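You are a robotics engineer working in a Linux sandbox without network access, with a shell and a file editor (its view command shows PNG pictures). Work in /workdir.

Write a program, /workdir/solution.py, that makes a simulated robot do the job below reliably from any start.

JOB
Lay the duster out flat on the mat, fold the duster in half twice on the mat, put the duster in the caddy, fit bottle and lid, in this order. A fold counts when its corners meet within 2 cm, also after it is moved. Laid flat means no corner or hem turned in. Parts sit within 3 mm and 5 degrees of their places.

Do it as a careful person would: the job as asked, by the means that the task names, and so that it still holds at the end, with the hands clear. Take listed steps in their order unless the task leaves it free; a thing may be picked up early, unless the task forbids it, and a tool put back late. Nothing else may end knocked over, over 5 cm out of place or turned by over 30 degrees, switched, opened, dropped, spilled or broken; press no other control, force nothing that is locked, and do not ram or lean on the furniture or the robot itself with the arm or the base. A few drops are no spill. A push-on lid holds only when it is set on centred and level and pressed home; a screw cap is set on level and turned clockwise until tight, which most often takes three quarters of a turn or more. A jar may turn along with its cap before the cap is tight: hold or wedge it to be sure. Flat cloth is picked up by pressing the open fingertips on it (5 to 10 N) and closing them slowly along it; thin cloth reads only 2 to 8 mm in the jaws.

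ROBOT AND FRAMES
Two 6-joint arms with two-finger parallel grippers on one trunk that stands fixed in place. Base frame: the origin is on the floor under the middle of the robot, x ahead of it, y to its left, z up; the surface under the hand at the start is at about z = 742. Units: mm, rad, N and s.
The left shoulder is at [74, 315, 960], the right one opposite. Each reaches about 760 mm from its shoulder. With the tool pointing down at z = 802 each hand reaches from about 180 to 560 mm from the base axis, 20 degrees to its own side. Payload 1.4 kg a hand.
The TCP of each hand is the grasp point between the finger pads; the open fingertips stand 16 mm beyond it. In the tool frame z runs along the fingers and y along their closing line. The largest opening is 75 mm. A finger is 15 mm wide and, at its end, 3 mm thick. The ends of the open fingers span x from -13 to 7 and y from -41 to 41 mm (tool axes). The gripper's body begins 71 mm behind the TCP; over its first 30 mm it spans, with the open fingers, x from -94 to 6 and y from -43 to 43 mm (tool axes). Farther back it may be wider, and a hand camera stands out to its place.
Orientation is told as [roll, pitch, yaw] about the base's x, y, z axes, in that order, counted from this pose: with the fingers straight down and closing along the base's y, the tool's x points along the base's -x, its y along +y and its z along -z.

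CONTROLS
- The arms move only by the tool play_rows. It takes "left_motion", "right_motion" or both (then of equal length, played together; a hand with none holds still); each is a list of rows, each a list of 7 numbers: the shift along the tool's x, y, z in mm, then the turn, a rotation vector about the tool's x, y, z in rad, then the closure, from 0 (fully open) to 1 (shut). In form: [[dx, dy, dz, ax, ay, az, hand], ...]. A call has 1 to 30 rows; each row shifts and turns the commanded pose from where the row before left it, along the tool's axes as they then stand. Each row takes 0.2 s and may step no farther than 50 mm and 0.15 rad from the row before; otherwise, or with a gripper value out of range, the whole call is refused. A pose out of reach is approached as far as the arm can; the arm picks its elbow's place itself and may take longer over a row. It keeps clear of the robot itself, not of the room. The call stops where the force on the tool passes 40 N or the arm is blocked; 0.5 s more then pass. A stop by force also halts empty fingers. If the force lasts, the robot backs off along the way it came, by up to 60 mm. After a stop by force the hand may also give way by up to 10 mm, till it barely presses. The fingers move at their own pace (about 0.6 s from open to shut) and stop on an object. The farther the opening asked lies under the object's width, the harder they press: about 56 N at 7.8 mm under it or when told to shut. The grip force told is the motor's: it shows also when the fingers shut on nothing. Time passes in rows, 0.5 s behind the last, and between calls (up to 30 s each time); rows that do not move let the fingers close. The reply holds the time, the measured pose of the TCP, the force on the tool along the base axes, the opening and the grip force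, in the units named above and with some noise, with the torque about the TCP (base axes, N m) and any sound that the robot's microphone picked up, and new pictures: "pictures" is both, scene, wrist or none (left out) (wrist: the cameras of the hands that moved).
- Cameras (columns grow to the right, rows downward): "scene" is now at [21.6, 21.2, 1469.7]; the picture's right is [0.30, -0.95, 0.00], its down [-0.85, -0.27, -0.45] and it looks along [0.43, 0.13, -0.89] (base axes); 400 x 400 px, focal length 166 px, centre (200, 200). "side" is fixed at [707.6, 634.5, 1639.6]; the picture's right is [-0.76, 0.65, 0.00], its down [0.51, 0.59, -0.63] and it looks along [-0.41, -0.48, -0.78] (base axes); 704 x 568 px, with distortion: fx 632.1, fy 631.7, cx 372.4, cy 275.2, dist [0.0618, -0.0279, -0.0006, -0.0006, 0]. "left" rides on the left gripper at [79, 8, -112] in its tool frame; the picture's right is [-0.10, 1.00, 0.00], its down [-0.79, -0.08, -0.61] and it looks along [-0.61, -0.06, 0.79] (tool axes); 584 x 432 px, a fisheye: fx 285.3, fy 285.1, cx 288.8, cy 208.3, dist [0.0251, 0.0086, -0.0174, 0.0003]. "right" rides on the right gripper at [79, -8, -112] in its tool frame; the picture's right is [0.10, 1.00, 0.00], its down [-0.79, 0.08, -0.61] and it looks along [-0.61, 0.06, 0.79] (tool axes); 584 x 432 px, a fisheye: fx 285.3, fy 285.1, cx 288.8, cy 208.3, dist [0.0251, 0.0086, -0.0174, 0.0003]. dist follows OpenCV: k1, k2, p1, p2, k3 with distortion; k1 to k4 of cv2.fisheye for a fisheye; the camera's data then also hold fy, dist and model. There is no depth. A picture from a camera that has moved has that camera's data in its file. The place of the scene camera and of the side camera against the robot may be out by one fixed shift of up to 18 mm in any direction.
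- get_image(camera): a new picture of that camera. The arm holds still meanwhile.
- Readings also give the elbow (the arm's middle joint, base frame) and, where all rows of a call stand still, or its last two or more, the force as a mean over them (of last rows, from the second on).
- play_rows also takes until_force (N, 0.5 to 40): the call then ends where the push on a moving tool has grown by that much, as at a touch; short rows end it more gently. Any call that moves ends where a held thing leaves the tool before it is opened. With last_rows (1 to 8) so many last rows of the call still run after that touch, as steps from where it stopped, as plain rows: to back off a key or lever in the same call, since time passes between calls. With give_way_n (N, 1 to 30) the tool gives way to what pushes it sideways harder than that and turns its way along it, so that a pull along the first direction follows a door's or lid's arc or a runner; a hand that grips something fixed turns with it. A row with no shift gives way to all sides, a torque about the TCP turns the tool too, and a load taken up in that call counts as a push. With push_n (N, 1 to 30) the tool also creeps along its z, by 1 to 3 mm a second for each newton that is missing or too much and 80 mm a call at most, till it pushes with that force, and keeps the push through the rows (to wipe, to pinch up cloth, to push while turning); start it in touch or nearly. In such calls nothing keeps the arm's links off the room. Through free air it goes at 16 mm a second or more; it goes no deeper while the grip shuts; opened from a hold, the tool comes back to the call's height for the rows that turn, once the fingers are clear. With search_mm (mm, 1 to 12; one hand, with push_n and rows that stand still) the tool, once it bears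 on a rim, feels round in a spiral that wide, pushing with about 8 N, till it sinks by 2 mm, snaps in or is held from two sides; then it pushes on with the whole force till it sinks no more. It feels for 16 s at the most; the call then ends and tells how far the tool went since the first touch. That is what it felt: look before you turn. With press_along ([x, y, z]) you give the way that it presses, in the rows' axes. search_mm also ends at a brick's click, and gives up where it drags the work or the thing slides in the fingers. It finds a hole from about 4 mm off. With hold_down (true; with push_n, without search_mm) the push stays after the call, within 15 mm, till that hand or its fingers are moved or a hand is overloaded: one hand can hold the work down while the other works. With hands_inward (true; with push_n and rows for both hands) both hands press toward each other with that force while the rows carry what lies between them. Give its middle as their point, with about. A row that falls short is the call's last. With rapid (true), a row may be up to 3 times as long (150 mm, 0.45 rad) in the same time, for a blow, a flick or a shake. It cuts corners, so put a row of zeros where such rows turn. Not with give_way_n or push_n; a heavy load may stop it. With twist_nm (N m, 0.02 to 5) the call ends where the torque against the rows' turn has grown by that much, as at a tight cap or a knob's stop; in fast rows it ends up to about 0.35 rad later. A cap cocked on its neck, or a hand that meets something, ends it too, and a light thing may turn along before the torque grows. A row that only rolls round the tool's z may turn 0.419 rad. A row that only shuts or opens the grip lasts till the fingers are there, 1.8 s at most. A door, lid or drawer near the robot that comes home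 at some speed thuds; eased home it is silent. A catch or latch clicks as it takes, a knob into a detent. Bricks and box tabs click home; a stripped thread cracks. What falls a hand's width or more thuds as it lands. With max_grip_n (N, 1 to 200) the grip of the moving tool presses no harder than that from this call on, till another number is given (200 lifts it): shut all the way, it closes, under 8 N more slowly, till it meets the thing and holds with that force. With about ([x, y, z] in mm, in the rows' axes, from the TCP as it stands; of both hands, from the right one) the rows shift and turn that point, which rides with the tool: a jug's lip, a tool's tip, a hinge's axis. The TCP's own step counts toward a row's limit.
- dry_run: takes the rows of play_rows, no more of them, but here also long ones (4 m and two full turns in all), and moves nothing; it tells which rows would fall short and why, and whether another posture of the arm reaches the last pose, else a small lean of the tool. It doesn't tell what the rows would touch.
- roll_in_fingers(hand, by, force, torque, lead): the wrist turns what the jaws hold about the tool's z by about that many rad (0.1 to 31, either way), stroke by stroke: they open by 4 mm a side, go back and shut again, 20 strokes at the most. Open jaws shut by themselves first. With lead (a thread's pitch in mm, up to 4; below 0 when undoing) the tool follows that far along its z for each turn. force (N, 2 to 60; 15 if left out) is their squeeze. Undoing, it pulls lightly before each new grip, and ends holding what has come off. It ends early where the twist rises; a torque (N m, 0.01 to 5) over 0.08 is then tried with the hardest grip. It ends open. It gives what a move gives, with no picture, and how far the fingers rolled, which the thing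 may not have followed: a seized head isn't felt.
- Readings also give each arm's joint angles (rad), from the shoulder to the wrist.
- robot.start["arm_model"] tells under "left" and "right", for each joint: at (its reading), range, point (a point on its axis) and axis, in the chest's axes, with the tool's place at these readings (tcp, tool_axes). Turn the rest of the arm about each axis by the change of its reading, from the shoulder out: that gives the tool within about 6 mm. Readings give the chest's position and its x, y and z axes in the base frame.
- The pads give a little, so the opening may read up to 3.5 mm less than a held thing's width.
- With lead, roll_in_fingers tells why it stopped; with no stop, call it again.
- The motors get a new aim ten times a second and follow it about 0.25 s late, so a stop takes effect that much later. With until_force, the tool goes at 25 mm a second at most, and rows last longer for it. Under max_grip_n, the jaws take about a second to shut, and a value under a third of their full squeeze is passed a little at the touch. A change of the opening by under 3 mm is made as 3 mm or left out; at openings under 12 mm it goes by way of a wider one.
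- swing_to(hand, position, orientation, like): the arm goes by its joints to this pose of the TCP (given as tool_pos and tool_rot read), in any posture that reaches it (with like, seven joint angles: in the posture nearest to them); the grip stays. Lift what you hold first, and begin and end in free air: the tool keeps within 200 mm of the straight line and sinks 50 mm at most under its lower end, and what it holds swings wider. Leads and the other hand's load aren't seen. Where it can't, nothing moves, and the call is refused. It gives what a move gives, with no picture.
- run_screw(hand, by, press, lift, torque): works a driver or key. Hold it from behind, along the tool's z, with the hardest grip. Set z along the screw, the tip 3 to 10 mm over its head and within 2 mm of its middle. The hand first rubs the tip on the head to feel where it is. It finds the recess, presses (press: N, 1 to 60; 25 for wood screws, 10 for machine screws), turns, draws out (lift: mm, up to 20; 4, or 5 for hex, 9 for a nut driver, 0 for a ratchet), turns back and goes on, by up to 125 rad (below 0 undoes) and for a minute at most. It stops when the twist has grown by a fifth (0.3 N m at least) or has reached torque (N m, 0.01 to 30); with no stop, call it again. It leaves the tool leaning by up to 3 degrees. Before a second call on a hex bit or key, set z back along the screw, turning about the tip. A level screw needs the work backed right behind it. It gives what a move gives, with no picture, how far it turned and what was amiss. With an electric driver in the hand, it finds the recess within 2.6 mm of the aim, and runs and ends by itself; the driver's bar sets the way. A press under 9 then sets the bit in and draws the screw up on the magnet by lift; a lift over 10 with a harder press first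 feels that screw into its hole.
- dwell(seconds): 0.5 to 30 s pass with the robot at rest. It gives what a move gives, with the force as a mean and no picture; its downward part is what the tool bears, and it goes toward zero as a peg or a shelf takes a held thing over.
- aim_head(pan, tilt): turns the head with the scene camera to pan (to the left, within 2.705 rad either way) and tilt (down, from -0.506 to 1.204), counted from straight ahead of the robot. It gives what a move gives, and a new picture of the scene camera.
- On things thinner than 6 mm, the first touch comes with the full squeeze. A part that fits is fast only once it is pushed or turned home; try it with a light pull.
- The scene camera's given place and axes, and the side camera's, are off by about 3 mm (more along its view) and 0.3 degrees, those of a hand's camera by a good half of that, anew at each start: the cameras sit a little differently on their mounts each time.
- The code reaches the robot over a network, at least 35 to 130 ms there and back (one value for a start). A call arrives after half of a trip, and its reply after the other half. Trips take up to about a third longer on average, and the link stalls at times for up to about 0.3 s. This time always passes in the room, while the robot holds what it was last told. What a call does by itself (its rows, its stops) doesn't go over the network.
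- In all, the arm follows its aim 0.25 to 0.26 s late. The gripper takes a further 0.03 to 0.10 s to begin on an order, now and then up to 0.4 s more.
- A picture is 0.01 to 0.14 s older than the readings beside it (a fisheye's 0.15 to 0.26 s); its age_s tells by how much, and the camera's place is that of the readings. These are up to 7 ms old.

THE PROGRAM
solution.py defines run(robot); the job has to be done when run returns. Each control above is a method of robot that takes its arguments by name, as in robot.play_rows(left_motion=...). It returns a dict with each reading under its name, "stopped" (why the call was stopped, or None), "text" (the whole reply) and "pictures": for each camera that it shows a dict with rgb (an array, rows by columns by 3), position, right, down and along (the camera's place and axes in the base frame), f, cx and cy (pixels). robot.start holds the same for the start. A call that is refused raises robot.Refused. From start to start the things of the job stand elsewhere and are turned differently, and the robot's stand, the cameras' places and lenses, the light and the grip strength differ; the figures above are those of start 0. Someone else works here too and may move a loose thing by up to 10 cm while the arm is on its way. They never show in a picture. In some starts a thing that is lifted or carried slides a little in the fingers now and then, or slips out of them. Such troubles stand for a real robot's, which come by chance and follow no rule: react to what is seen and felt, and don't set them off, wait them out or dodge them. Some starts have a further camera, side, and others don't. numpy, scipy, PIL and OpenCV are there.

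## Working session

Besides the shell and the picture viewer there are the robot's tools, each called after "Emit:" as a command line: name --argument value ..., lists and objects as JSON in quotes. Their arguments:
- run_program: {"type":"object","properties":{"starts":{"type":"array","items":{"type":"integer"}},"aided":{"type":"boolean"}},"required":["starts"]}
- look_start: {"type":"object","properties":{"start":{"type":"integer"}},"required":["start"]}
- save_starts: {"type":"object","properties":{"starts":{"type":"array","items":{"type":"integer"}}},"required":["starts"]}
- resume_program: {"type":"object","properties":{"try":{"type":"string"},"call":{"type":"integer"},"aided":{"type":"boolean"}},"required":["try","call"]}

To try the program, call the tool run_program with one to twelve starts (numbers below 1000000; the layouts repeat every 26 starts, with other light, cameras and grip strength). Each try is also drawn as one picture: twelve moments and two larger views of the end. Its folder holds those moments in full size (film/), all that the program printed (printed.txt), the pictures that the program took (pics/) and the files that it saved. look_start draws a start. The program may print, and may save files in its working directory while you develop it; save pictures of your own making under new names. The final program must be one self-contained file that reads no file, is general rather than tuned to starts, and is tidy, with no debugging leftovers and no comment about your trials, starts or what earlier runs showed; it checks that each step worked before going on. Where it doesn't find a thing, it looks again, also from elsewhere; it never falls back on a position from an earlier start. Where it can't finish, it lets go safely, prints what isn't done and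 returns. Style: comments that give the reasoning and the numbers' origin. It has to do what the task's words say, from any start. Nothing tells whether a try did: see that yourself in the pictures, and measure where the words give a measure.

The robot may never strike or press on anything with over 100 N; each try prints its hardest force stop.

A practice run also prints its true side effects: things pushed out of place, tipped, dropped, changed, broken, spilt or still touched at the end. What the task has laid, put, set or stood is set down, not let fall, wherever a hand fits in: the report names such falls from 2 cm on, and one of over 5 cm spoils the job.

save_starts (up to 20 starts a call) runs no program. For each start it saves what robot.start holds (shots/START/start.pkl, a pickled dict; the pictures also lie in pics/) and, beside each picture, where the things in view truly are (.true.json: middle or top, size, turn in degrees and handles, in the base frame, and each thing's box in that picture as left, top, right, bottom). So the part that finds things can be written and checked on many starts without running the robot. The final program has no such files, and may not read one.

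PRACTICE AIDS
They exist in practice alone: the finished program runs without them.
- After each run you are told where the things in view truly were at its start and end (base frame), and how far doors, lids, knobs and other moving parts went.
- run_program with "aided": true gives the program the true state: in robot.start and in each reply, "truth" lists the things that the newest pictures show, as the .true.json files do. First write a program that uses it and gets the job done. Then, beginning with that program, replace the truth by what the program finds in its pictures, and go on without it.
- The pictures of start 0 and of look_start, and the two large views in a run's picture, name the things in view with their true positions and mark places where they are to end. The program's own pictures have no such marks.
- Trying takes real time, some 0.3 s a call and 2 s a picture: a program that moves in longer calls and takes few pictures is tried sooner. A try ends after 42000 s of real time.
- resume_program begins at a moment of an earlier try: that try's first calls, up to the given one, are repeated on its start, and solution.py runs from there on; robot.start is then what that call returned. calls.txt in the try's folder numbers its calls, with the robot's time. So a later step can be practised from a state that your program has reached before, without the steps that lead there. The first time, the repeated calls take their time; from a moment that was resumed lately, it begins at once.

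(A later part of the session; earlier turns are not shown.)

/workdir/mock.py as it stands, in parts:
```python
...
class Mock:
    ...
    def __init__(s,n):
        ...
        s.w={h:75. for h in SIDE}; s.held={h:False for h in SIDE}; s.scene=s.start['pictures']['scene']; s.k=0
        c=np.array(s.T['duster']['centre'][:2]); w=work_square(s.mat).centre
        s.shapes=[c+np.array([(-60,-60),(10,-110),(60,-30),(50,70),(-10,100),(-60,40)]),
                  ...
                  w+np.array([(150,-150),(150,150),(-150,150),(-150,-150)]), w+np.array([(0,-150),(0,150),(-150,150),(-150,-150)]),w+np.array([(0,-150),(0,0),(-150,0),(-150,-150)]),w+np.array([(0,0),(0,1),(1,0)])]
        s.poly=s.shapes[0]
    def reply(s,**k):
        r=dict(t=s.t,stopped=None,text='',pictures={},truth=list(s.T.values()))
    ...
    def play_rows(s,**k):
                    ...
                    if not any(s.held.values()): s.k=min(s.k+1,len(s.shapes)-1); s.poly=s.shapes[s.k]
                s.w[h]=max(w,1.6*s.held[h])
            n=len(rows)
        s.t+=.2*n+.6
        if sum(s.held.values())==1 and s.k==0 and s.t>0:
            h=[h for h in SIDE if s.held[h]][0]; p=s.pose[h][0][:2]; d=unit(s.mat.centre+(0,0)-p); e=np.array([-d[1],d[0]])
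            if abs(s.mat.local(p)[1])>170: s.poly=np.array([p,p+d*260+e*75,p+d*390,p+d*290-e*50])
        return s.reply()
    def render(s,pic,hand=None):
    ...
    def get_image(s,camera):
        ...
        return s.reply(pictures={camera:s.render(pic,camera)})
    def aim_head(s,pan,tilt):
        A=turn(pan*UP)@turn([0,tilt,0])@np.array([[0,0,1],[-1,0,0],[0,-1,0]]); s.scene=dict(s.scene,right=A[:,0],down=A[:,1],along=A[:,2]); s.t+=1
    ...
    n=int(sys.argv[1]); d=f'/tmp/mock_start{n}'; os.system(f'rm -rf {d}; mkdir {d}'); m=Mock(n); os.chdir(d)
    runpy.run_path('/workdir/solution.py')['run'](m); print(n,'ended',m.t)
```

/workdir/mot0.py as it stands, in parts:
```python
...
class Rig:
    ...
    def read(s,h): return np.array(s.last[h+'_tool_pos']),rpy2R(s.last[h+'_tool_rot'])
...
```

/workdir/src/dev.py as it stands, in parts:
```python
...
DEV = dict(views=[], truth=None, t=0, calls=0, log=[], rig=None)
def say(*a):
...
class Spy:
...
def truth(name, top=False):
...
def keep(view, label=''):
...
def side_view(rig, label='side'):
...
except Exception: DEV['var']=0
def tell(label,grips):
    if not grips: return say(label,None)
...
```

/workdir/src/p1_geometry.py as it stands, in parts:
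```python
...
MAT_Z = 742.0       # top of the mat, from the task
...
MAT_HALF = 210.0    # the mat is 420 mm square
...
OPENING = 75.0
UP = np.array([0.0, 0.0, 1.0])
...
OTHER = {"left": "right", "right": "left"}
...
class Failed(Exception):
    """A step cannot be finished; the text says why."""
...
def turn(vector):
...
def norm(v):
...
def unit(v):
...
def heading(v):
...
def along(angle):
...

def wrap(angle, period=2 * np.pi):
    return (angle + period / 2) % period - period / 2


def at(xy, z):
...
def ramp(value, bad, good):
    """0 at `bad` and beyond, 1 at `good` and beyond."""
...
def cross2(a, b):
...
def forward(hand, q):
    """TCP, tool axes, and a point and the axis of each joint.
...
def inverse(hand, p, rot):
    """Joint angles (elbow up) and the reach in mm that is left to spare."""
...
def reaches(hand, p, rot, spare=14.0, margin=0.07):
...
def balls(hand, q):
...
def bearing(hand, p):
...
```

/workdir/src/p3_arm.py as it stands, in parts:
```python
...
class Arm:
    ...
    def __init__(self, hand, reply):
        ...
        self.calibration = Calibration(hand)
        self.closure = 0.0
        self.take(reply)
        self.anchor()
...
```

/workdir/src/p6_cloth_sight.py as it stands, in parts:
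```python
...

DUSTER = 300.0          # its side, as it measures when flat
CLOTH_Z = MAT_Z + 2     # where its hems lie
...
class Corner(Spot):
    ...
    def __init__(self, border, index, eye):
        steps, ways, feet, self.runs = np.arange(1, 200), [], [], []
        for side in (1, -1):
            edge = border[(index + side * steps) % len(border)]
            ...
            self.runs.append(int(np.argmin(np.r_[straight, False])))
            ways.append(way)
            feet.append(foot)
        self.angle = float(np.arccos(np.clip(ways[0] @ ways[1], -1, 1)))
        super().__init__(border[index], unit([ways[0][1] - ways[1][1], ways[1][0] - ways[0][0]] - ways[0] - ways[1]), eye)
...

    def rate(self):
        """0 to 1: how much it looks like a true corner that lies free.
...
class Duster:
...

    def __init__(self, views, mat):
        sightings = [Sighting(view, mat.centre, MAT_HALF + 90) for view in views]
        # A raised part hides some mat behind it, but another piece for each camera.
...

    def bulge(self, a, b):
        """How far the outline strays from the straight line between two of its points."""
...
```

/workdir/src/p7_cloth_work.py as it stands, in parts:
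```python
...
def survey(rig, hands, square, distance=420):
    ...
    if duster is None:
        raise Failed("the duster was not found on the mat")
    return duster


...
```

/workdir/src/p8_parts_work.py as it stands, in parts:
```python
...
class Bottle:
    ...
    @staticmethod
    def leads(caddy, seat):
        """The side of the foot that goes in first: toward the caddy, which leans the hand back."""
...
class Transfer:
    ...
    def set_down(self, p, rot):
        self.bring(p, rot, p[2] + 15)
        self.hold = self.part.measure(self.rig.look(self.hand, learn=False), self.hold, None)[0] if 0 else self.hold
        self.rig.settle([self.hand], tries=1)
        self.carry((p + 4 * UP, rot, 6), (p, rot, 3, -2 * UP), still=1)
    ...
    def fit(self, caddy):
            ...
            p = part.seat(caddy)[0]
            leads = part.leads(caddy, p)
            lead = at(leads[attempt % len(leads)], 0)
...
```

View /workdir/v/a.png

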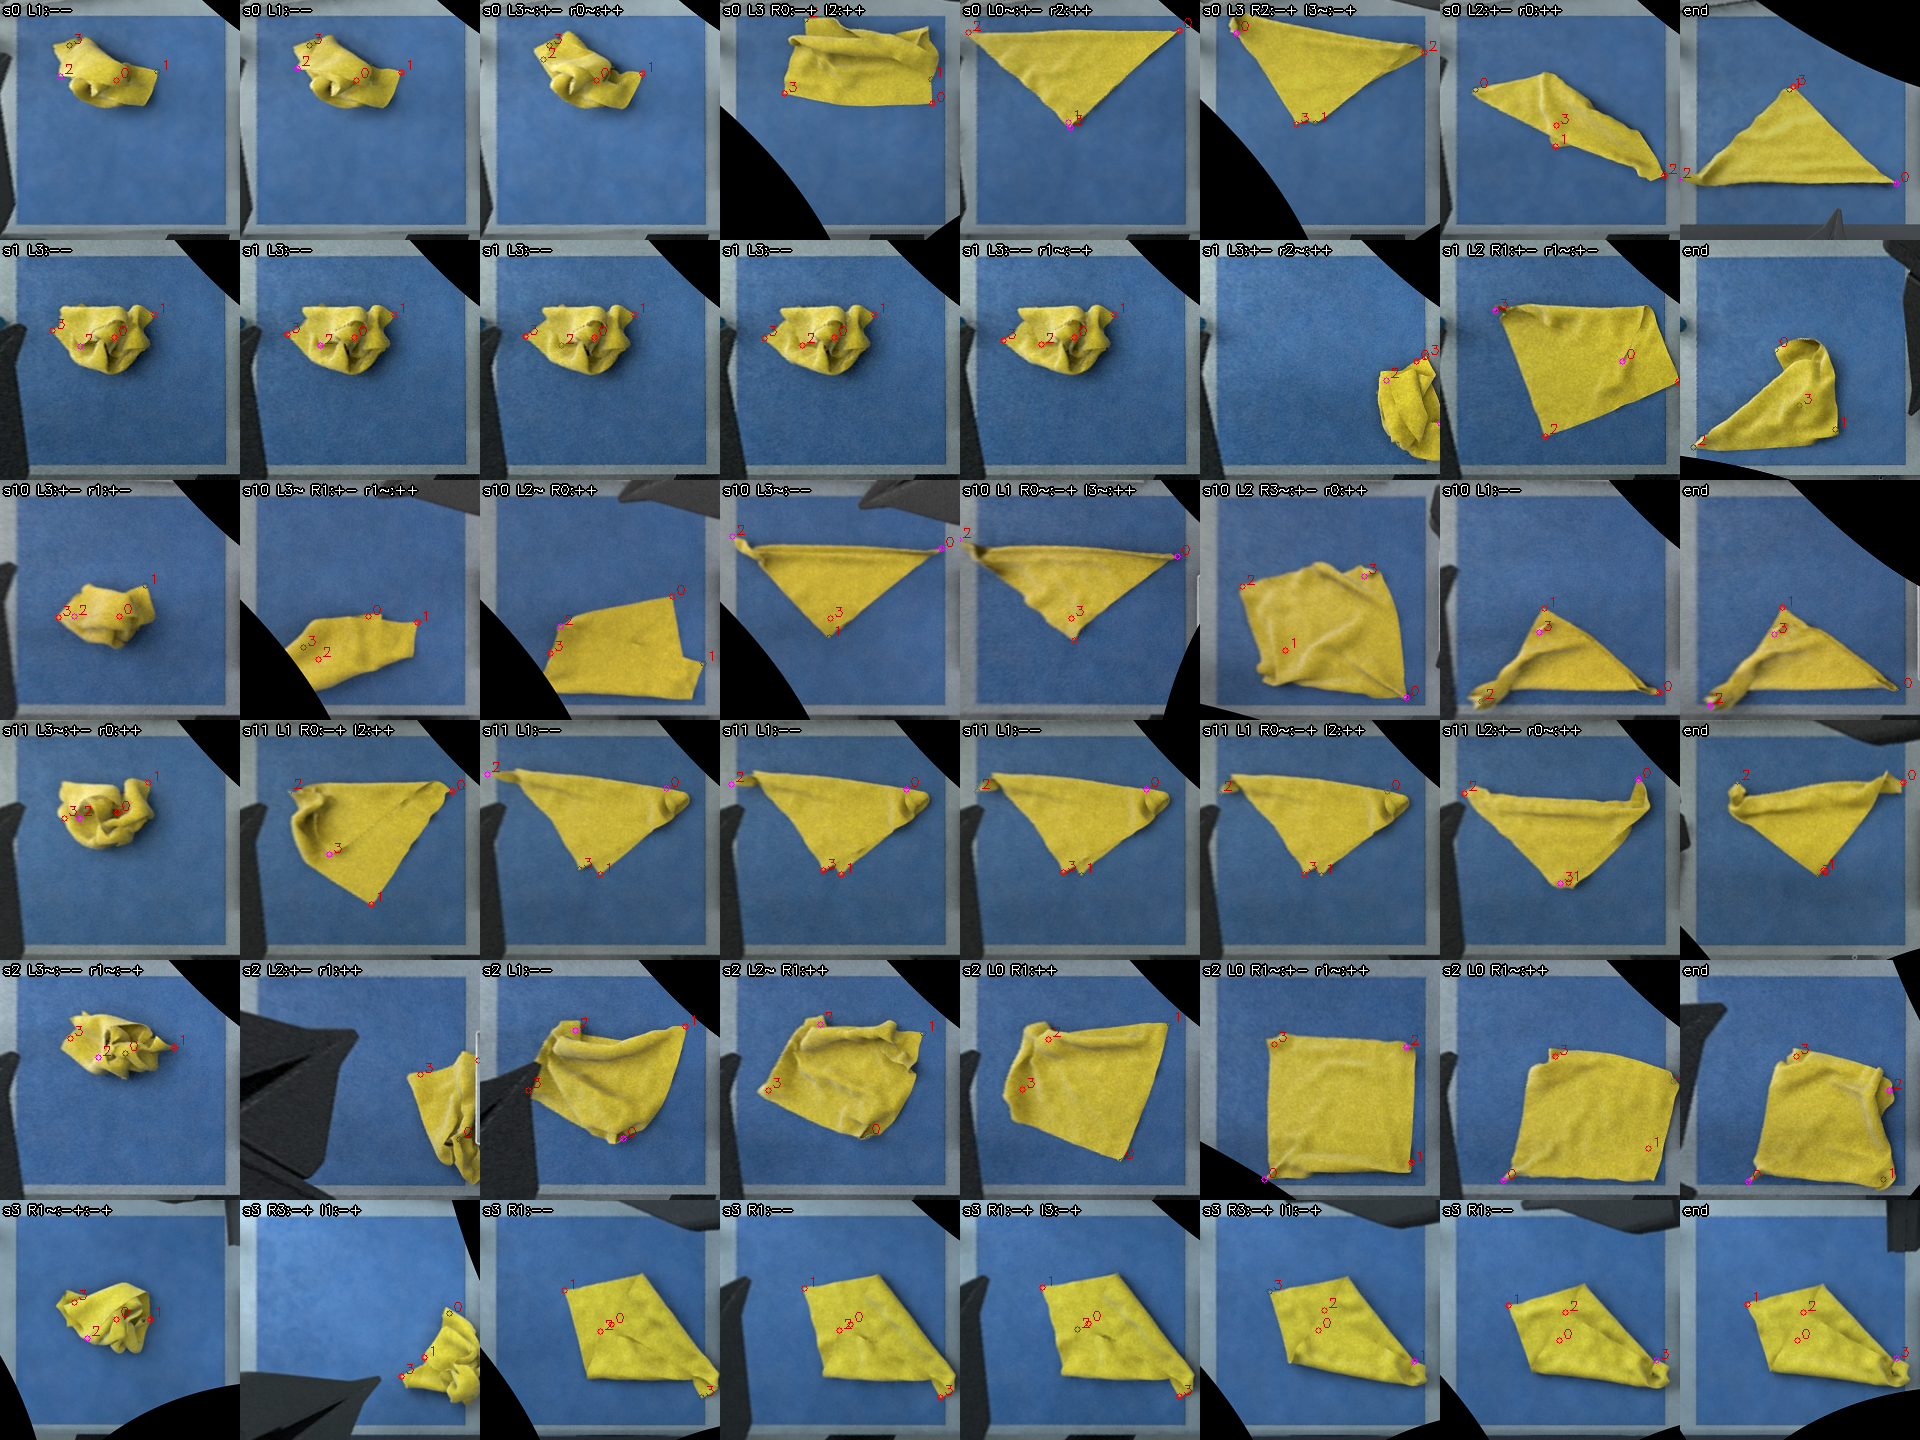

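View /workdir/start0/pics/000_side.png

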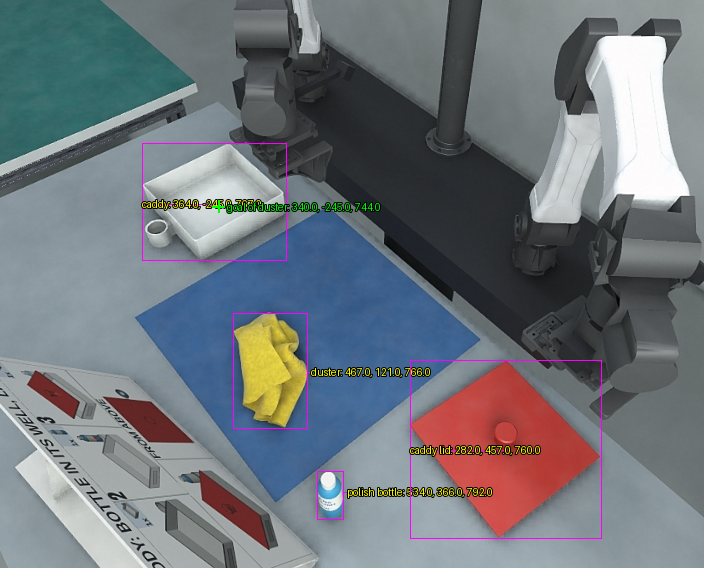

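```bash
cd /workdir/src && mv p1_geometry.py p01_geometry.py && mv p2_camera.py p02_camera.py && mv p3_arm.py p03_arm.py && mv p4_looking.py p04_looking.py && mv p5_parts_sight.py p05_parts_sight.py && mv p6_cloth_sight.py p06_cloth_sight.py && mv p8_parts_work.py p10_parts_work.py && rm p7_cloth_work.py
python3 - <<'E'
import re
p='p01_geometry.py'; s=open(p).read()
s=s.replace('''def wrap(angle, period''','''def left_of(v):
    return np.array([-v[1], v[0]])


def wrap(angle, period''')
open(p,'w').write(s)
p='p06_cloth_sight.py'; s=open(p).read()
s=s.replace("DUSTER = 300.0 ","DUSTER = 295.0 ")
s=s.replace('''        steps, ways, feet, self.runs = np.arange(1, 200), [], [], []
''','''        steps, ways, feet, self.runs, self.hems = np.arange(1, 200), [], [], [], []
''').replace('''            ways.append(way)
            feet.append(foot)
''','''            self.hems.append(edge)
            ways.append(way)
            feet.append(foot)
        self.ways = ways    # along its two hems; the cloth is on the first one's left and the second one's right
''').replace('''    def rate(self):''','''    def hem_spot(self, hem, distance):
        edge = self.hems[hem]
        way = unit(edge[distance + 20] - edge[distance - 20])
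        return Spot(edge[distance], left_of(way) * (1 if hem else -1), self.eye)

    def rate(self):''')
s=s.replace('''    def __init__(self, views, mat):
        sightings = [Sighting(view, mat.centre, MAT_HALF + 90) for view in views]''','''    def __init__(self, views, centre, half=MAT_HALF + 90):
        sightings = [Sighting(view, centre, half) for view in views]''')
s=s.replace('''            raise Failed("the duster was not found on the mat")
        first, last = sightings[0], sightings[-1]
''','''            raise Failed("the duster was not found")
        first, last, self.eye = sightings[0], sightings[-1], views[0].p
''')
s=s.replace('''    def bulge(self, a, b):''','''    def rectangle(self, way):
        """The rectangle that its outline follows best, with its first axis nearest to this direction."""
        centre, size, angle = cv2.minAreaRect(self.border.astype(np.float32))
        turns = int(np.round(wrap(heading(way) - np.radians(angle)) / (np.pi / 2)))
        first = np.r_[centre, np.radians(angle) + turns * np.pi / 2, np.roll(size, turns) / 2]
        x = least_squares(lambda x: Square(x[:2], x[2], x[3:]).outside(self.border), first,
                          loss="soft_l1", f_scale=2, x_scale=[1, 1, 0.01, 1, 1]).x
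        return Square(x[:2], x[2], x[3:])

    def bulge(self, a, b):''')
open(p,'w').write(s)
E
cat > p07_pinching.py <<'E'


# ----------------------------------------------------------------------------
# Pinching the duster
# ----------------------------------------------------------------------------

PRESS = 6.0         # N; the task says 5 to 10
HELD = 0.9          # empty jaws read 0, one doubled layer about 1.6 mm
# Ways to pinch a corner, closing along one of its hems: how far the jaws' middle is along
# that hem and in from it, and their opening. The next is tried when one gets no hold.
PINCHES = [(22, 11, 40), (39, 14, 44), (31, 12, 48)]


def survey(rig, hands, square, distance=420):
    """Looks at the duster where it should be, and again from elsewhere if part of it is hidden."""
    duster, views = None, []
    for _ in range(3):
        views += look_at(rig, hands, spread_over(square, MAT_Z), distance, unlike=views)
        try:
            duster = Duster(views[-len(hands):], rig.mat.centre)
        except Failed:
            square, distance = rig.mat, 480
            continue
        if duster.unseen < 15 or len(hands) == 1:
            break
        square = Square(duster.centre, 0, np.abs(duster.border - duster.centre).max())
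    if duster is None:
        raise Failed("the duster was not found on the mat")
    return duster


def stances_at(rig, hand, tips, yaws):
    """Ways to set both fingertips down at this place at about one of these yaws, as (cost, stance), the best first.

    Far places need the hand swung forward, which works only when it faces away from its shoulder."""
    found, home = [], bearing(hand, tips)
    wanted = wrap(np.array(yaws) - home)
    for yaw in {*np.clip(wanted[:, None] + (0, 0.2, -0.2, 0.45, -0.45, 0.8, -0.8), -1.8, 1.8).ravel()}:
        for pitch in sorted(np.arange(-0.4, 0.81, 0.05), key=abs):
            stance = Stance(tips, home + yaw, pitch)
            pose = stance.leant(hand, 0)
            if reaches(hand, *pose, spare=20) and reaches(hand, *stance.moved(25 * UP).leant(hand, 0)):
                if rig.room_gap(balls(hand, inverse(hand, *pose)[0])) > 0:
                    found.append((2.5 * np.abs(yaw - wanted).min() + 0.8 * abs(pitch), stance))
                break
    return sorted(found, key=lambda f: f[0])


class Grip:
    """A hand's way of pinching the duster by a spot of its outline.

    The hand shifts by `draw` while the jaws shut, so that the finger on the
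    side of the duster's body stays put and only the other one gathers cloth."""

    def __init__(self, spot, stance, bite, draw, cost):
        self.spot, self.stance, self.bite, self.cost = spot, stance, bite, cost
        self.draw = float(draw @ left_of(along(stance.yaw)))

    def shift(self, stance):
        return at(self.draw * left_of(along(stance.yaw)), 0)

    def shut(self):
        return self.stance.moved(self.shift(self.stance))


def grips_at(rig, hand, spot, offset, closing, bite, drawn=False, cost=0.0):
    """Grips at an offset from the spot that close along a direction, the best first."""
    tips = at(spot.tip[:2] + offset, MAT_Z)
    if any(box.distance(tips) < bite / 2 + 8 for box, _ in rig.room.values()):
        return []
    return [Grip(spot, stance, bite, drawn * bite / 2 * closing, cost + more)
            for more, stance in stances_at(rig, hand, tips, heading(closing) + np.array([-0.5, 0.5]) * np.pi)]


def spot_grips(rig, hand, spot, style, toward=None):
    """Grips for a corner or a point of a hem, the best first; if it can, the hand closes along the way `toward`.

    The weave bends easily only along the hems, so the jaws close along one."""
    reach, inset, bite = PINCHES[style % len(PINCHES)]
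    if not isinstance(spot, Corner):
        return grips_at(rig, hand, spot, -inset * spot.out, left_of(spot.out), bite)
    if spot.angle < 1.1:    # several layers rolled to a point
        return grips_at(rig, hand, spot, -32 * spot.out, left_of(spot.out), 45)
    grips = []
    for way, run, side in zip(spot.ways, spot.runs, (1, -1)):
        offset = (reach + inset * max(1 / np.tan(spot.angle), 0)) * way + side * inset * left_of(way)
        cost = 0.6 * ramp(run, 70, 30) + (0 if toward is None else 0.8 * abs(cross2(way, unit(toward))))
        if toward is not None and DEV.get('side'): cost += 1.6 * abs(way @ unit(toward)) #DEV
        grips += grips_at(rig, hand, spot, offset, way, bite, drawn=True, cost=cost)
    return sorted(grips, key=lambda grip: grip.cost)


def holding(rig):
    return [hand for hand, arm in rig.arms.items() if arm.closure == 1 and HELD < arm.width < 20]


def find_again(view, spot):
    """How far from where it was seen before a close look shows the spot; None if the duster is not there."""
    sighting, shifts = Sighting(view, spot.tip, 90), []
    if isinstance(spot, Corner):
        for other in sighting.corners:
            point, miss = meeting((spot.eye, other.eye), (spot.tip, other.tip))
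            level = view.on_plane(view.project(other.tip), spot.tip[2])[0]
            # Two looks from much the same side don't tell the height.
            crossed = norm(np.cross(unit(point - spot.eye), unit(point - other.eye))) > 0.35
            tip = point if crossed and miss < 5 and MAT_Z - 4 < point[2] < MAT_Z + 40 else level
            if other.out @ spot.out > 0.6 and norm(tip[:2] - spot.tip[:2]) < 24:
                shifts.append(at(tip - spot.tip, 0))
    else:
        steps = np.arange(-20.0, 21.0)
        cells = sighting.cell(spot.tip[:2] + np.outer(steps, spot.out))
        cloth = sighting.cloth[cells]
        edges = np.flatnonzero(cloth[:-1] & ~cloth[1:] & ~sighting.blind[cells][1:])
        shifts = [at(steps[edge] * spot.out, 0) for edge in edges]
    if shifts:
        return min(shifts, key=norm)
    inner, outer = (sighting.cell(spot.tip[:2] + reach * spot.out) for reach in (-14, 25))
    return np.zeros(3) if (sighting.cloth | sighting.hidden)[inner] and not sighting.cloth[outer] else None


def pinch(rig, grips, force=PRESS):
    """Pinches up the duster with {hand: grip}, and tells which hands got hold of it.

    Someone may have moved it while the arm was on its way, so each hand looks again from close by."""
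    for hand, grip in grips.items():
        rig.arms[hand].closure = 1 - grip.bite / OPENING
    rig.swing({hand: grip.stance.moved(at(-12 * along(grip.stance.yaw), 75)) for hand, grip in grips.items()}, still=3)
    shifts = {hand: find_again(rig.look(hand), grip.spot) for hand, grip in grips.items()}
    if any(shift is None for shift in shifts.values()):
        say('not there', shifts) #DEV
        return []

    def over(height):
        return {hand: grip.stance.moved(shifts[hand] + height * UP) for hand, grip in grips.items()}

    rig.line((over(40), 25), (over(12), 14), still=1)
    rig.settle(grips, tries=1)
    rig.line((over(2), 10))
    rig.press(grips, force)
    dev_pinch(rig, grips, shifts) #DEV
    rig.rub({hand: grip.shift(grip.stance) for hand, grip in grips.items()}, dict.fromkeys(grips, 0), force, 6, still=2)
    say('shut', [rig.arms[h].width for h in grips]) #DEV
    rig.line((rig.shifted(grips, 10 * UP), 8), (rig.shifted(grips, 30 * UP), 15))
    say('lifted', [rig.arms[h].width for h in grips]) #DEV
    for hand, grip in grips.items():
        rig.arms[hand].grip = grip
    return [hand for hand in grips if hand in holding(rig)]


def take_hold(rig, grips, style):
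    """Pinches; a hand that misses tries the other ways of pinching its spot."""
    pinch(rig, grips)
    for hand, grip in grips.items():
        for other in range(style + 1, style + len(PINCHES)):
            if hand in holding(rig):
                break
            # Like the first in yaw, as the way on was planned with that.
            choices = [g for g in spot_grips(rig, hand, grip.spot, other) if rig.path_clearance({hand: [g.shut().pose(hand)]}) > 0]
            if choices:
                pinch(rig, {hand: min(choices, key=lambda g: g.cost + abs(wrap(g.stance.yaw - grip.stance.yaw)))})
    return holding(rig)


def let_go(rig, hands):
    """Opens on the mat as the pinch closed, which smooths its ridge out again, and rises."""
    arms = {hand: rig.arms[hand] for hand in hands}
    back = {hand: -arm.grip.shift(arm.stance) for hand, arm in arms.items()}
    rig.press(hands, 2.5)
    dev_look(rig, hands, 'landed') #DEV
    rig.rub(back, {hand: arm.grip.bite for hand, arm in arms.items()}, 2.5, 5)
    dev_look(rig, hands, 'opened') #DEV
    if DEV.get('release') == 1: rig.line((rig.shifted(hands, 5 * UP), 5), ({h: a.stance.moved(2.2 * back[h] + 5 * UP) for h, a in arms.items()}, 10)) #DEV
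    if DEV.get('release') == 2: rig.rub({h: 2.2 * b for h, b in back.items()}, {hand: arm.grip.bite for hand, arm in arms.items()}, 1.5, 6) #DEV
    rig.line((rig.shifted(hands, 20 * UP), 10), (rig.shifted(hands, 100 * UP), 40))


def retreat(rig):
    """After a knock or a failed step: lets go, and gets both hands up and away."""
    for _ in range(3):
        try:
            rig.grip(dict.fromkeys(SIDE, 55), still=2, max_grip_n=200)
            rig.follow({hand: [raised(hand, *arm.goal)] for hand, arm in rig.arms.items()})
            park(rig, SIDE)
            return
        except Failed as failure:
            print("while backing off:", failure)
E
cat > p08_opening.py <<'E'


# ----------------------------------------------------------------------------
# Opening the duster out
# ----------------------------------------------------------------------------

def work_square(rig):
    """Where the duster is laid out: well on the mat, and as near both arms as that allows."""
    return Square(rig.floor.nearest((430, 0), DUSTER / 2 + 15), rig.floor.yaw, DUSTER / 2)


def draw_out(rig, hand):
    """Lifts the duster by one hand and trails it across the mat, ending low and still holding it."""
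    floor, stance = rig.floor, rig.arms[hand].stance
    near, wide = max(floor.local(np.array([300.0, 0.0]))[0], -160), SIDE[hand] * (floor.half[1] - 25)
    start, end, middle = floor.place((near + 180, -wide)), floor.place((near, wide)), work_square(rig).centre
    park(rig, [OTHER[hand]])

    def over(place, height, yaw, most=1.8):
        return {hand: Stance(at(place, MAT_Z + height), wrist_yaw(hand, place, yaw, most))}

    # It is lifted over the middle of the mat, where a slip does no harm. Its diagonal is 417 mm.
    rig.line((over((stance.tips[:2] + middle) / 2, 200, stance.yaw), 35), (over(middle, 425, stance.yaw, 0.8), 40))
    if hand in holding(rig):
        back = heading(start - end)
        rig.line((over(start, 425, back, 0.3), 40), still=1)
        rig.line((over(start + 100 * unit(end - start), 385, back, 0.5), 30), (over(end, 90, back, 1.0), 30))


class Spreading:
    """The way in which both hands, from these stances, lift the duster, stretch it and lay it down."""

    TOP = MAT_Z + DUSTER + 20

    def __init__(self, rig, stances, body):
        self.rig, self.stances, self.floor = rig, stances, rig.floor
        left, right = stances["left"].tips[:2], stances["right"].tips[:2]
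        self.width, self.middle = norm(left - right), (left + right) / 2
        self.twist = wrap(self.floor.yaw + np.pi / 2 - heading(left - right))
        # The held hem is drawn away from the robot or toward it, whichever keeps the same
        # face up: turning the duster over would twist the corners in the jaws.
        self.way = 1 if cross2(unit(left - right), body - self.middle) > -25 else -1
        # Along the mat: a run of 400 mm drags the far hem 100 mm, as far as the arms' reach allows.
        origin = self.floor.local(np.zeros(2))[0]
        self.end = self.way * np.clip(self.way * (origin + 430) + 170, 110, 190)
        self.start = np.clip(self.end - 400 * self.way, origin + 200, min(MAT_HALF + 15, origin + 720))
        self.hang = np.clip(self.start, origin + 300, origin + 480)

    def yaw(self, hand, place, share=1.0):
        """The hand's yaw, counted from its bearing, when it has turned along with the duster."""
        stance = self.stances[hand]
        home = bearing(hand, stance.tips)
        return wrap(stance.yaw - home) + share * self.twist + home - bearing(hand, place)

    def hold(self, middle, z, width, share=1.0):
        across = along(self.floor.yaw + np.pi / 2 - (1 - share) * self.twist) * width / 2
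        places = {hand: middle + side * across for hand, side in SIDE.items()}
        return {hand: Stance(at(p, z), bearing(hand, p) + np.clip(self.yaw(hand, p, share), -1.8, 1.8))
                for hand, p in places.items()}

    def hold_at(self, ahead, z, width):
        """The hold so far along the mat; a wide one moves toward the mat's middle."""
        play = max(self.floor.half[1] - 15 - max(width, DUSTER) / 2, 0)
        return self.hold(self.floor.place((ahead, np.clip(self.floor.local(np.zeros(2))[1], -play, play))), z, width)

    def lift(self):
        width = max(self.width - 12, min(self.width, 220))
        top = self.hold_at(self.hang, self.TOP, width)
        centre = (top["left"].tips + top["right"].tips)[:2] / 2
        return [(self.hold(self.middle + (centre - self.middle) * share, z, width, share), 35)
                for share, z in ((0.1, 860), (0.4, 960), (0.8, 1030))] + [(top, 35)]

    def landing(self, width):
        """The stances at the end, and how far the hands must turn against the duster to have them."""
        ends, cost = self.hold_at(self.end, MAT_Z + 3, width), 0.0
        for hand, stance in ends.items():
            found = stances_at(self.rig, hand, stance.tips, [stance.yaw]) or [(2.5, stance)]
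            ends[hand] = found[0][1]
            cost += abs(wrap(ends[hand].yaw - bearing(hand, stance.tips)) - self.yaw(hand, stance.tips))
        return ends, cost

    def is_clear(self):
        return self.rig.path_clearance(straight(self.stances, self.lift())) > 0

    def stretch(self):
        """Parts the hands until the soft arms stay behind their command, and tells the width."""
        arms = self.rig.arms
        width = norm(arms["left"].stance.tips - arms["right"].stance.tips)
        while width < DUSTER * np.sqrt(2) and len(holding(self.rig)) == 2:
            width += 20
            self.rig.line((self.hold_at(self.hang, self.TOP, width), 10), still=1)
            reached = norm(arms["left"].tips() - arms["right"].tips())
            say('stretch', width, reached, arms['left'].force, arms['right'].force) #DEV
            if width - reached > 13:
                return reached - 4
        return width

    def run(self):
        rig, way = self.rig, self.way
        rig.line(*self.lift())
        width = self.stretch()
        dev_look(rig, [], 'hang') #DEV
        if len(holding(rig)) < 2:
            return
        ends = self.landing(width)[0]
        back, out = at(-way * self.floor.axes[0], 0), at(self.floor.axes[1], 0)
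        high = MAT_Z + (275 if way > 0 else 245)
        say('lay way', way, 'start', float(self.start), 'end', float(self.end), 'twist', self.twist, 'width', width, 'release', DEV.get('release')) #DEV
        # The free hem meets the mat while the hands move on, so it trails instead of curling
        # under. The hands land moving a little toward each other, so the corners trail too.
        rig.line((self.hold_at(self.start, high + 25, width), 30), (self.hold_at(self.start + 130 * way, high - 55, width), 26),
                 ({hand: s.moved(45 * back + 28 * UP) for hand, s in ends.items()}, 30),
                 ({hand: s.moved(10 * back + 10 * UP) for hand, s in ends.items()}, 15),
                 ({hand: s.moved(-3 * SIDE[hand] * out) for hand, s in ends.items()}, 6))
        let_go(rig, SIDE)


def best_pair(rig, duster, least, style):
    """Grips for both hands on what is most likely one hem, or None if no pair is worth `least`."""
    pairs = []
    for i, a in enumerate(duster.corners[:5]):
        for b in duster.corners[i + 1:9]:
            length = norm(a.tip - b.tip)
            worth = a.quality * (0.35 + 0.65 * ramp(b.quality, 0, 0.8))
            worth *= 0.3 + 0.7 * ramp(duster.bulge(a.tip, b.tip), 30, 12)
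            worth *= 0.15 + 0.85 * ramp(length, 170, 265) * ramp(length, 330, 307)
            if worth > least and 200 < length < 370:
                pairs += [(worth, a, b), (worth, b, a)]
    best = least, None
    for worth, left, right in sorted(pairs, key=lambda p: -p[0]):
        if worth <= best[0] or left.tip[1] < right.tip[1] - 110:
            continue
        choices = [(a, b) for a in spot_grips(rig, "left", left, style, (right.tip - left.tip)[:2])[:6]
                   for b in spot_grips(rig, "right", right, style, (left.tip - right.tip)[:2])[:6]]
        for a, b in sorted(choices, key=lambda pair: pair[0].cost + pair[1].cost)[:14]:
            spreading = Spreading(rig, {"left": a.shut(), "right": b.shut()}, duster.centre)
            value = worth * np.exp(-0.12 * (a.cost + b.cost) - 0.1 * abs(spreading.twist))
            if value > best[0]:
                value *= np.exp(-0.25 * spreading.landing(250)[1])
            if value > best[0] and spreading.is_clear():
                best = value, {"left": a, "right": b}
    say('pair', best[0], least) #DEV
    return best[1]


def best_first_grip(rig, duster, style, hem):
    """One hand's grip on the likeliest corner, or on its longer hem; the hand on the mat's side trails it out more easily."""
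    best = 0.0, None
    for corner in duster.corners[:6]:
        longer = int(np.argmax(corner.runs))
        spot = corner.hem_spot(longer, min(corner.runs[longer] - 25, 110)) if hem and corner.runs[longer] > 75 else corner
        for hand in SIDE:
            for grip in spot_grips(rig, hand, spot, style)[:1]:
                value = corner.quality * np.exp(-0.25 * grip.cost + SIDE[hand] * (rig.mat.centre[1] - 40) / 500)
                best = max(best, (value, {hand: grip}), key=lambda b: b[0])
    return best[1]


def best_second_grip(rig, hand, duster, style):
    """The free hand's grip on the trailed-out duster: the held corner's neighbour, if that shows.

    The opposite corner would give two stacked triangles, so a point on one of its hems is taken instead."""
    held, spots, best = rig.arms[OTHER[hand]].stance, [], (0.0, None)
    for corner in duster.corners[:8]:
        length = norm(corner.tip - held.tips)
        if length > 335:
            spots.append((0.15 * corner.quality, corner))
            spots += [(corner.quality * (0.3 + 0.6 * ramp(run, 75, 155)), corner.hem_spot(hem, min(run - 25, 130)))
                      for hem, run in enumerate(corner.runs) if run >= 75]
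        elif length > 205:
            spots.append((corner.quality * (0.6 + 1.6 * ramp(length, 215, 245) * ramp(length, 305, 280)), corner))
    for worth, spot in sorted(spots, key=lambda s: -s[0]):
        for grip in spot_grips(rig, hand, spot, style)[:5] if worth > best[0] else []:
            if Spreading(rig, {hand: grip.shut(), OTHER[hand]: held}, duster.centre).is_clear():
                best = max(best, (worth * np.exp(-0.15 * grip.cost), {hand: grip}), key=lambda b: b[0])
                break
    return best[1]


def spread_once(rig, duster, stuck, style):
    """One round of opening the duster out. Every round tends to free more of its hem and corners."""
    best = duster.corners[0].quality if duster.corners else 0
    least = max(best * (0.22 - 0.18 * ramp(duster.spread, 0.4, 0.8)), 0.02)
    grips = None if stuck else best_pair(rig, duster, least, style)
    if grips is None:
        grips = best_first_grip(rig, duster, style, hem=stuck % 2 == 0 and stuck > 0)
        if grips is None:
            raise Failed("no corner of the duster is in reach")
        park(rig, [hand for hand in SIDE if hand not in grips])
    hands = take_hold(rig, grips, style)
    if len(hands) == 1:
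        draw_out(rig, hands[0])
        free = OTHER[hands[0]]
        if hands[0] in holding(rig):
            duster = survey(rig, [free], Square(work_square(rig).place((-20, 50 * SIDE[free])), 0, 140), 380)
            grips = best_second_grip(rig, free, duster, style)
            if grips is not None:
                take_hold(rig, grips, style)
    if len(holding(rig)) == 2:
        Spreading(rig, {hand: arm.stance for hand, arm in rig.arms.items()}, duster.centre).run()
    for hand in holding(rig):
        # With one hand left on it, it is trailed out and set down rather than dropped.
        if rig.arms[hand].stance.tips[2] > MAT_Z + 100:
            draw_out(rig, hand)
        rig.line(({hand: rig.arms[hand].stance.raised_to(MAT_Z + 3)}, 18))
        let_go(rig, [hand])


def flat_corners(duster, mat):
    """The four corners (near right, far right, far left, near left) if the duster lies flat, else None.

    A corner that is turned in leaves a blunt outline and short sides; a turned-in hem or a pleat, too little area."""
    if duster.spread < 0.93 or duster.unseen:
        return None
    corners = sorted(duster.corners[:4], key=lambda c: heading(mat.axes @ (c.tip[:2] - duster.centre)))
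    if len(corners) < 4 or any(c.quality < 0.25 or mat.outside(c.tip) > 0 for c in corners):
        return None
    for a, b in zip(corners, corners[1:] + corners[:1]):
        if abs(norm(a.tip - b.tip) - DUSTER) > 18 or duster.bulge(a.tip, b.tip) > 12:
            return None
    return corners


def flatten(rig, rounds=14):
    """Opens the duster out until it lies flat on the mat, and returns how it lies."""
    work, before, stuck = work_square(rig), 0.0, 0
    for number in range(rounds):
        try:
            duster = survey(rig, SIDE, Square(work.centre, work.yaw, work.half + 25))
            style = 0
            if dev_round(rig, duster): return duster #DEV
            style = DEV['style'] #DEV
            if flat_corners(duster, rig.mat) is not None:
                return duster
            # A round that opened nothing would only repeat itself: two layers were pinched as one.
            failed = duster.spread < min(before + 0.03, 0.62)
            stuck, before = stuck + failed, 0.0 if failed else duster.spread
            spread_once(rig, duster, stuck * failed, style)
        except Failed as failure:
            print("while opening out the duster:", failure)
            say('FAILED', failure) #DEV
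            retreat(rig)
    raise Failed("the duster does not lie flat")
E
cat > p09_folding.py <<'E'


# ----------------------------------------------------------------------------
# Folding the duster and putting it away
#
# A fold is draped: the duster is pinched on its middle line and lifted, so
# that its halves hang against each other, and is then laid down trailing.
# ----------------------------------------------------------------------------

FOLD_BITE = 44.0


def drape(rig, hands, end, way):
    """Lifts what the hands hold, and lays it down along `way` until the middle of the hold is at `end`."""
    stances = {hand: rig.arms[hand].stance for hand in hands}
    middle = np.mean([stance.tips[:2] for stance in stances.values()], axis=0)

    def over(place, height):
        return {hand: stance.moved(at(place - middle, 0)).raised_to(MAT_Z + height) for hand, stance in stances.items()}

    # Half of the duster less the ridge in the jaws hangs about 128 mm; the run drags it 110 mm further.
    start = end - 240 * way
    start[0] = max(start[0], 215)   # nearer than this the hands meet the robot's beam
    rig.line((over(middle, 165), 20), still=2)
    dev_look(rig, hands, 'draped') #DEV
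    if len(holding(rig)) < len(hands):
        raise Failed("the duster slipped out of the jaws")
    rig.line((over(start, 150), 25), (over(start + 70 * way, 108), 20), (over(end - 35 * way, 26), 20), (over(end, 12), 12), still=1)
    rig.settle(hands, tries=1)
    dev_look(rig, hands, 'laid') #DEV
    # The ridge that was in the jaws still stands; the rear finger tips it over forward.
    rig.grip(dict.fromkeys(hands, 26), still=1)
    dev_look(rig, hands, 'opened') #DEV
    rig.line((over(end + 42 * way, 12), 10), (over(end + 46 * way, 100), 30))


def check_fold(rig, around, way, size):
    """The folded duster's rectangle. Corners that miss each other by 2 cm make it 1 cm longer, or skew."""
    duster = survey(rig, SIDE, Square(around, rig.floor.yaw, np.array(size) / 2 + 25), 360)
    box = duster.rectangle(way)
    stray = box.outside(duster.border)
    dev_fold(rig, duster, box, stray) #DEV
    return box


def fold_once(rig, duster):
    """Both hands fold the flat duster by the middles of its side hems; the fold ends at the far side."""
    box, grips = duster.rectangle(rig.floor.axes[0]), {}
    way = box.axes[0]
    for hand, side in SIDE.items():
        spot = Spot(box.place((0, side * box.half[1])), side * box.axes[1], duster.eye)
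        choices = grips_at(rig, hand, spot, -13 * spot.out, way, FOLD_BITE)
        if not choices:
            raise Failed("the duster's hem is out of reach")
        grips[hand] = choices[0]
    for _ in range(2):
        pinch(rig, grips)
        if len(holding(rig)) == 2:
            break
        rig.line((rig.shifted(grips, -28 * UP), 12))
        let_go(rig, SIDE)
    else:
        raise Failed("the hands got no hold on the duster's hems")
    middle = rig.floor.nearest((400, box.centre[1]), (DUSTER / 4 + 25, DUSTER / 2 + 5))
    drape(rig, SIDE, middle + (DUSTER / 4 - 18) * way, way)
    return check_fold(rig, middle, way, (DUSTER / 2, DUSTER))


def fold_again(rig, strip):
    """One hand folds the strip by its middle; the fold ends at the caddy's side."""
    way = -strip.axes[1]
    middle = rig.floor.nearest(strip.place((0, -70)), DUSTER / 4 + 30)
    end = middle + (DUSTER / 4 - 18) * way
    spot = Spot(strip.place((strip.half[0], 0)), strip.axes[0], at(strip.centre, 1100))
    choices = [(grip.cost + (grip.stance.moved(at(end - strip.centre, 12)).lean(hand) or 0), hand, grip)
               for hand in SIDE for grip in grips_at(rig, hand, spot, strip.centre - spot.tip[:2], way, FOLD_BITE)[:1]]
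    if not choices:
        raise Failed("the folded duster is out of reach")
    _, hand, grip = min(choices, key=lambda choice: choice[0])
    park(rig, [OTHER[hand]])
    if not pinch(rig, {hand: grip}, force=8):
        raise Failed("the hand got no hold on the folded duster")
    drape(rig, [hand], end, way)
    return check_fold(rig, middle, strip.axes[0], (DUSTER / 2, DUSTER / 2))


def put_away(rig, packet, caddy):
    """Takes the folded duster by its last fold and trails it over the caddy's rim, which keeps its layers together."""
    hand = "right"
    spot = Spot(packet.place((0, -packet.half[1])), -packet.axes[1], at(packet.centre, 1100))
    choices = grips_at(rig, hand, spot, -17 * spot.out, -spot.out, FOLD_BITE, drawn=True)
    if DEV.get('edge'): choices = grips_at(rig, hand, spot, -12 * spot.out, left_of(spot.out), FOLD_BITE) #DEV
    park(rig, [OTHER[hand]])
    if not choices or not pinch(rig, {hand: choices[0]}, force=8):
        raise Failed("the hand got no hold on the folded duster")
    stance = rig.arms[hand].stance
    way = max([*caddy.axes, *-caddy.axes], key=lambda axis: axis @ spot.out)
    yaw = stance.yaw + wrap(heading(way) - heading(spot.out))

    def over(past, z):
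        return {hand: Stance(at(caddy.centre + (past - RIM_HALF) * way, z), yaw)}

    rig.line(({hand: stance.moved(at(-50 * spot.out, 140))}, 18), (over(-25, 925), 25), still=1)
    dev_look(rig, [hand], 'carried') #DEV
    if hand not in holding(rig):
        raise Failed("the duster slipped out of the jaws")
    rig.line((over(60, 880), 18), (over(130, 790), 16), (over(158, 757), 10), still=1)
    dev_look(rig, [hand], 'inside') #DEV
    rig.grip({hand: 20}, still=2)
    rig.line((over(166, 764), 8), (over(166, 860), 20))
    duster = Duster(look_at(rig, [hand], spread_over(caddy, 770), 330), caddy.centre, 150)
    box = duster.rectangle(caddy.axes[0])
    dev_fold(rig, duster, box, box.outside(duster.border)) #DEV
E
cat > p11_main.py <<'E'


def run(robot):
    rig = Rig(robot)
    calibrate(rig)
    caddy = take_stock(rig)
    packet = fold_again(rig, fold_once(rig, flatten(rig)))
    put_away(rig, packet, locate_caddy(rig, caddy.centre))
    for part in (Bottle, Lid):
        caddy = fit_part(rig, part, caddy)
    park(rig, SIDE)
E
python3 - <<'E'
p='p03_arm.py'; s=open(p).read()
s=s.replace("""        self.closure = 0.0
        self.take(reply)""","""        self.closure, self.grip = 0.0, None
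        self.take(reply)""")
open(p,'w').write(s)
p='p10_parts_work.py'; s=open(p).read()
s=s.replace("        self.hold = self.part.measure(self.rig.look(self.hand, learn=False), self.hold, None)[0] if 0 else self.hold\n","")
s=s.replace("def leads(caddy, seat):","def leads(caddy):").replace("part.leads(caddy, p)","part.leads(caddy)")
open(p,'w').write(s)
p='dev.py'; s=open(p).read()
s=s[:s.index('def tell(')]+'''def offset(rig):
    return at(rig.mat.centre-np.array(truth('mat',True)['top'][:2]),0)
def own(rig):
    return np.array(truth('duster')['own_corners'])+offset(rig)
def dev_pinch(rig,grips,shifts):
    for h,g in grips.items():
        c=g.spot; d=np.linalg.norm(own(rig)[:,:2]-c.tip[:2]-shifts[h][:2],axis=1) if truth('duster') else np.zeros(1)
        say('PINCH',h,type(c).__name__,c.tip,'q',float(getattr(c,'quality',0)),'angle',float(getattr(c,'angle',0)),'own',int(d.argmin()),float(d.min()),'bite',g.bite,'draw',g.draw,'cost',float(g.cost),'yaw',int(np.degrees(wrap(g.stance.yaw))),'pitch',g.stance.pitch,'shift',shifts[h],'err',rig.arms[h].tips()-g.stance.tips-shifts[h],'F',rig.arms[h].force)
def dev_look(rig,hands,label):
    if not DEV.get('looks',1): return
    for h in hands:
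        v=View(rig.robot.get_image(camera=h)['pictures'][h]); a=rig.arms[h]; a.calibration.correct(v,a.read,a.q,a.lag(),None); v.hand=h; v.width=a.width
        keep(v,label); say('  tips',h,a.tips(),'w',a.width)
    if label in ('hang','draped','carried','inside'):
        keep(View(rig.robot.get_image(camera='scene')['pictures']['scene']),label+'_scene'); side_view(rig,label+'_side')
def gaps(rig):
    c=own(rig); return np.array([np.linalg.norm(c[i]-c[j]) for i,j in ((0,1),(1,2),(2,3),(3,0),(0,2),(1,3))])
def dev_fold(rig,duster,box,stray):
    say('FOLD size',2*box.half,'at',box.centre,'yaw',box.yaw,'stray',float(stray.min()),float(stray.max()),'spread',duster.spread,*(['gaps',gaps(rig),'top',truth('duster')['top_z'],'open',truth('duster')['lies_open']] if truth('duster') else []))
def dev_part(rig,hand,part):
    rig.look(hand,learn=False); dev_parts(rig)
def dev_parts(rig):
    if truth('caddy'):
        c=Square(truth('caddy',True)['top'],np.radians(truth('caddy',True)['yaw']+90),0)
        say('  TRUE', *[x for n in ('polish bottle','caddy lid') for x in (n,c.local(truth(n)['centre']),truth(n)['foot_top_z'],truth(n)['yaw'],truth(n)['tilt'])],'caddy',truth('caddy')['centre'],truth('caddy')['yaw'])
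def dev_round(rig,duster):
    n=DEV['round']=DEV.get('round',-1)+1; k=DEV['var']+n
    DEV['style']=k%3; DEV['side']=(DEV['var']//3+n)%4==3; DEV['release']=(DEV['var']//3+k)%3
    flat=flat_corners(duster,rig.mat) is not None; du=truth('duster')
    say('ROUND',n,'spread',duster.spread,*(['true',du['lies_open'],'top',du['top_z'],'gaps',gaps(rig)] if du else []),'unseen',duster.unseen,[round(c.quality,2) for c in duster.corners[:6]],'FLAT' if flat else '', 'style',DEV['style'],DEV['side'],DEV['release'])
    return DEV.get('stop',lambda d:False)(duster)
'''
open(p,'w').write(s)
E
cd .. && cat > e5.py <<'E'
def run(robot):
    robot=Spy(robot); rig=Rig(robot); calibrate(rig); DEV['rig']=rig
    caddy=take_stock(rig); off=offset(rig)
    say('stock', caddy.centre-truth('caddy',True)['top'][:2]-off[:2], rig.room['lid'][0].centre-truth('caddy lid')['centre'][:2]-off[:2], rig.room['bottle'][0].centre-truth('polish bottle')['centre'][:2]-off[:2], 'floor', rig.floor.half)
    try:
        d=survey(rig,SIDE,work_square(rig)); DEV['style']=DEV['var']%3; best=None
        gs=[(c.quality*np.exp(-.25*g.cost),g) for c in d.corners[:5] for g in spot_grips(rig,'right',c,DEV['style'])[:1]]
        park(rig,['left'])
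        for _,g in sorted(gs,key=lambda x:-x[0])[:3]:
            if take_hold(rig,{'right':g},DEV['style']): break
        S=lambda xy,z:{'right':Stance(at(xy,z),bearing('right',xy))}
        p=np.array([caddy.centre[0]-40,caddy.centre[1]-260]); m=work_square(rig).centre
        rig.line((S(m,1000),45),(S(m,1220),45),(S((400,-300),1220),45),(S(p,1200),45),(S(p,900),45)); rig.grip({'right':50},still=2); park(rig,SIDE)
        keep(scene_view(rig,np.array([400,-100.])),'scene')
    except Failed as e: say('FAILED heap',e); retreat(rig)
    for part in (Bottle,Lid):
        try: caddy=fit_part(rig,part,caddy); say('DONE',part.name)
        except Failed as e: say('GAVE UP',e)
        dev_parts(rig)
    park(rig,SIDE)
E
./build.sh dev e5.py && python3 - <<'E'
s=open('/workdir/mock.py').read()
s=s.replace("w=work_square(s.mat).centre","w=s.mat.nearest((430,0),165)")
s=s.replace("                s.w[h]=max(w,1.6*s.held[h])\n","""                s.w[h]=max(w,1.6*s.held[h])
                for n,hz,ww in (('polish bottle',16,31),('caddy lid',17,32)):
                    c=np.array(s.T[n]['centre'])+hz*UP
                    if w<ww and (s.part.get(h)==n or norm(c-s.pose[h][0])<14):
                        s.part[h]=n; s.w[h]=ww; s.held[h]=False; s.T[n]['centre']=(s.pose[h][0]-hz*UP).tolist()
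                    elif s.part.get(h)==n: s.part[h]=None
""").replace("s.poly=s.shapes[0]\n","s.poly=s.shapes[0]; s.part={}\n")
s=s.replace("    runpy.run_path('/workdir/solution.py')['run'](m); print(n,'ended',m.t)","""    G={'__name__':'sol'}; exec(compile(open('/workdir/solution.py').read(),'/workdir/solution.py','exec'),G)
    def fake(n,hz):
        def f(view,z,**k):
            t=m.T[n]; return np.array(t['centre'])-hz*UP, turn(np.radians(t['yaw'])*UP)
        return f
    G['Lid'].find=staticmethod(fake('caddy lid',20)); G['find_lid']=G['Lid'].find; G['Bottle'].find=staticmethod(fake('polish bottle',52))
    G['Bottle'].is_home=staticmethod(lambda *a:True); G['Lid'].is_home=staticmethod(lambda *a:True)
    G['find_caddy']=lambda v,r:G['Square'](m.T['caddyT']['top'],np.radians(m.T['caddyT']['yaw']+90),96.3)
    G['run'](m); print(n,'ended',m.t)""")
s=s.replace("    def aim_head(","    def dwell(s,seconds): s.t+=seconds; return s.reply()\n    def aim_head(")
open('/workdir/mock.py','w').write(s)
E
time python3 mock.py 0; grep -v ' view ' /tmp/mock_start0/dev.txt | cut -c1-220
```

```text
while fitting the bottle: the bottle is no longer where it was
while fitting the bottle: the bottle is no longer where it was
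while fitting the bottle: the bottle is no longer where it was
while fitting the bottle: the bottle is no longer where it was
while fitting the bottle: the bottle is no longer where it was
while fitting the bottle: the bottle is no longer where it was
while fitting the lid: the lid is out of reach
while fitting the lid: the lid is out of reach
while fitting the lid: the lid is out of reach
while fitting the lid: the lid is out of reach
while fitting the lid: the lid is out of reach
while fitting the lid: the lid is out of reach
while fitting the lid: the lid is out of reach
0 ended 269.9999999999999
[16 27s] stock [0.8 0.4] [0.8 0.4] [0.8 0.4] floor [210. 210.]
[26 44s] PINCH right Corner [475.3  12.3 744.5] q 0.91 angle 1.52 own 1 13.85 bite 40 draw 20.00 cost 0.16 yaw 53 pitch 0.20 shift [ 0.5 -0.5  0. ] err [-21.7 -18.9 -33.9] F [0. 0. 0.]
[27 46s] shut [1.6]
[28 48s] lifted [1.6]
[42 75s] picked bottle left [0. 0. 0.] 31 pitch 0.15
[55 102s] FAILED the bottle is no longer where it was
[65 124s] FAILED the bottle is no longer where it was
[75 147s] FAILED the bottle is no longer where it was
[85 170s] FAILED the bottle is no longer where it was
[95 193s] FAILED the bottle is no longer where it was
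[105 216s] FAILED the bottle is no longer where it was
[108 221s] GAVE UP the bottle is not fitted
[108 221s]   TRUE polish bottle [ 52.6 257.5] [740.0, 844.0] 109.00 0 caddy lid [-58. 702.] [740.0, 780.0] -96.00 0 caddy [364.0, -245.0, 767.0] -90.00
[110 224s] FAILED the lid is out of reach
[115 231s] FAILED the lid is out of reach
[120 238s] FAILED the lid is out of reach
[125 245s] FAILED the lid is out of reach
[130 252s] FAILED the lid is out of reach
[135 259s] FAILED the lid is out of reach
[140 266s] FAILED the lid is out of reach
[143 270s] GAVE UP the lid is not fitted
[143 270s]   TRUE polish bottle [ 52.6 257.5] [740.0, 844.0] 109.00 0 caddy lid [-58. 702.] [740.0, 780.0] -96.00 0 caddy [364.0, -245.0, 767.0] -90.00
real	0m45.207s
user	0m51.083s
sys	0m1.304s
```

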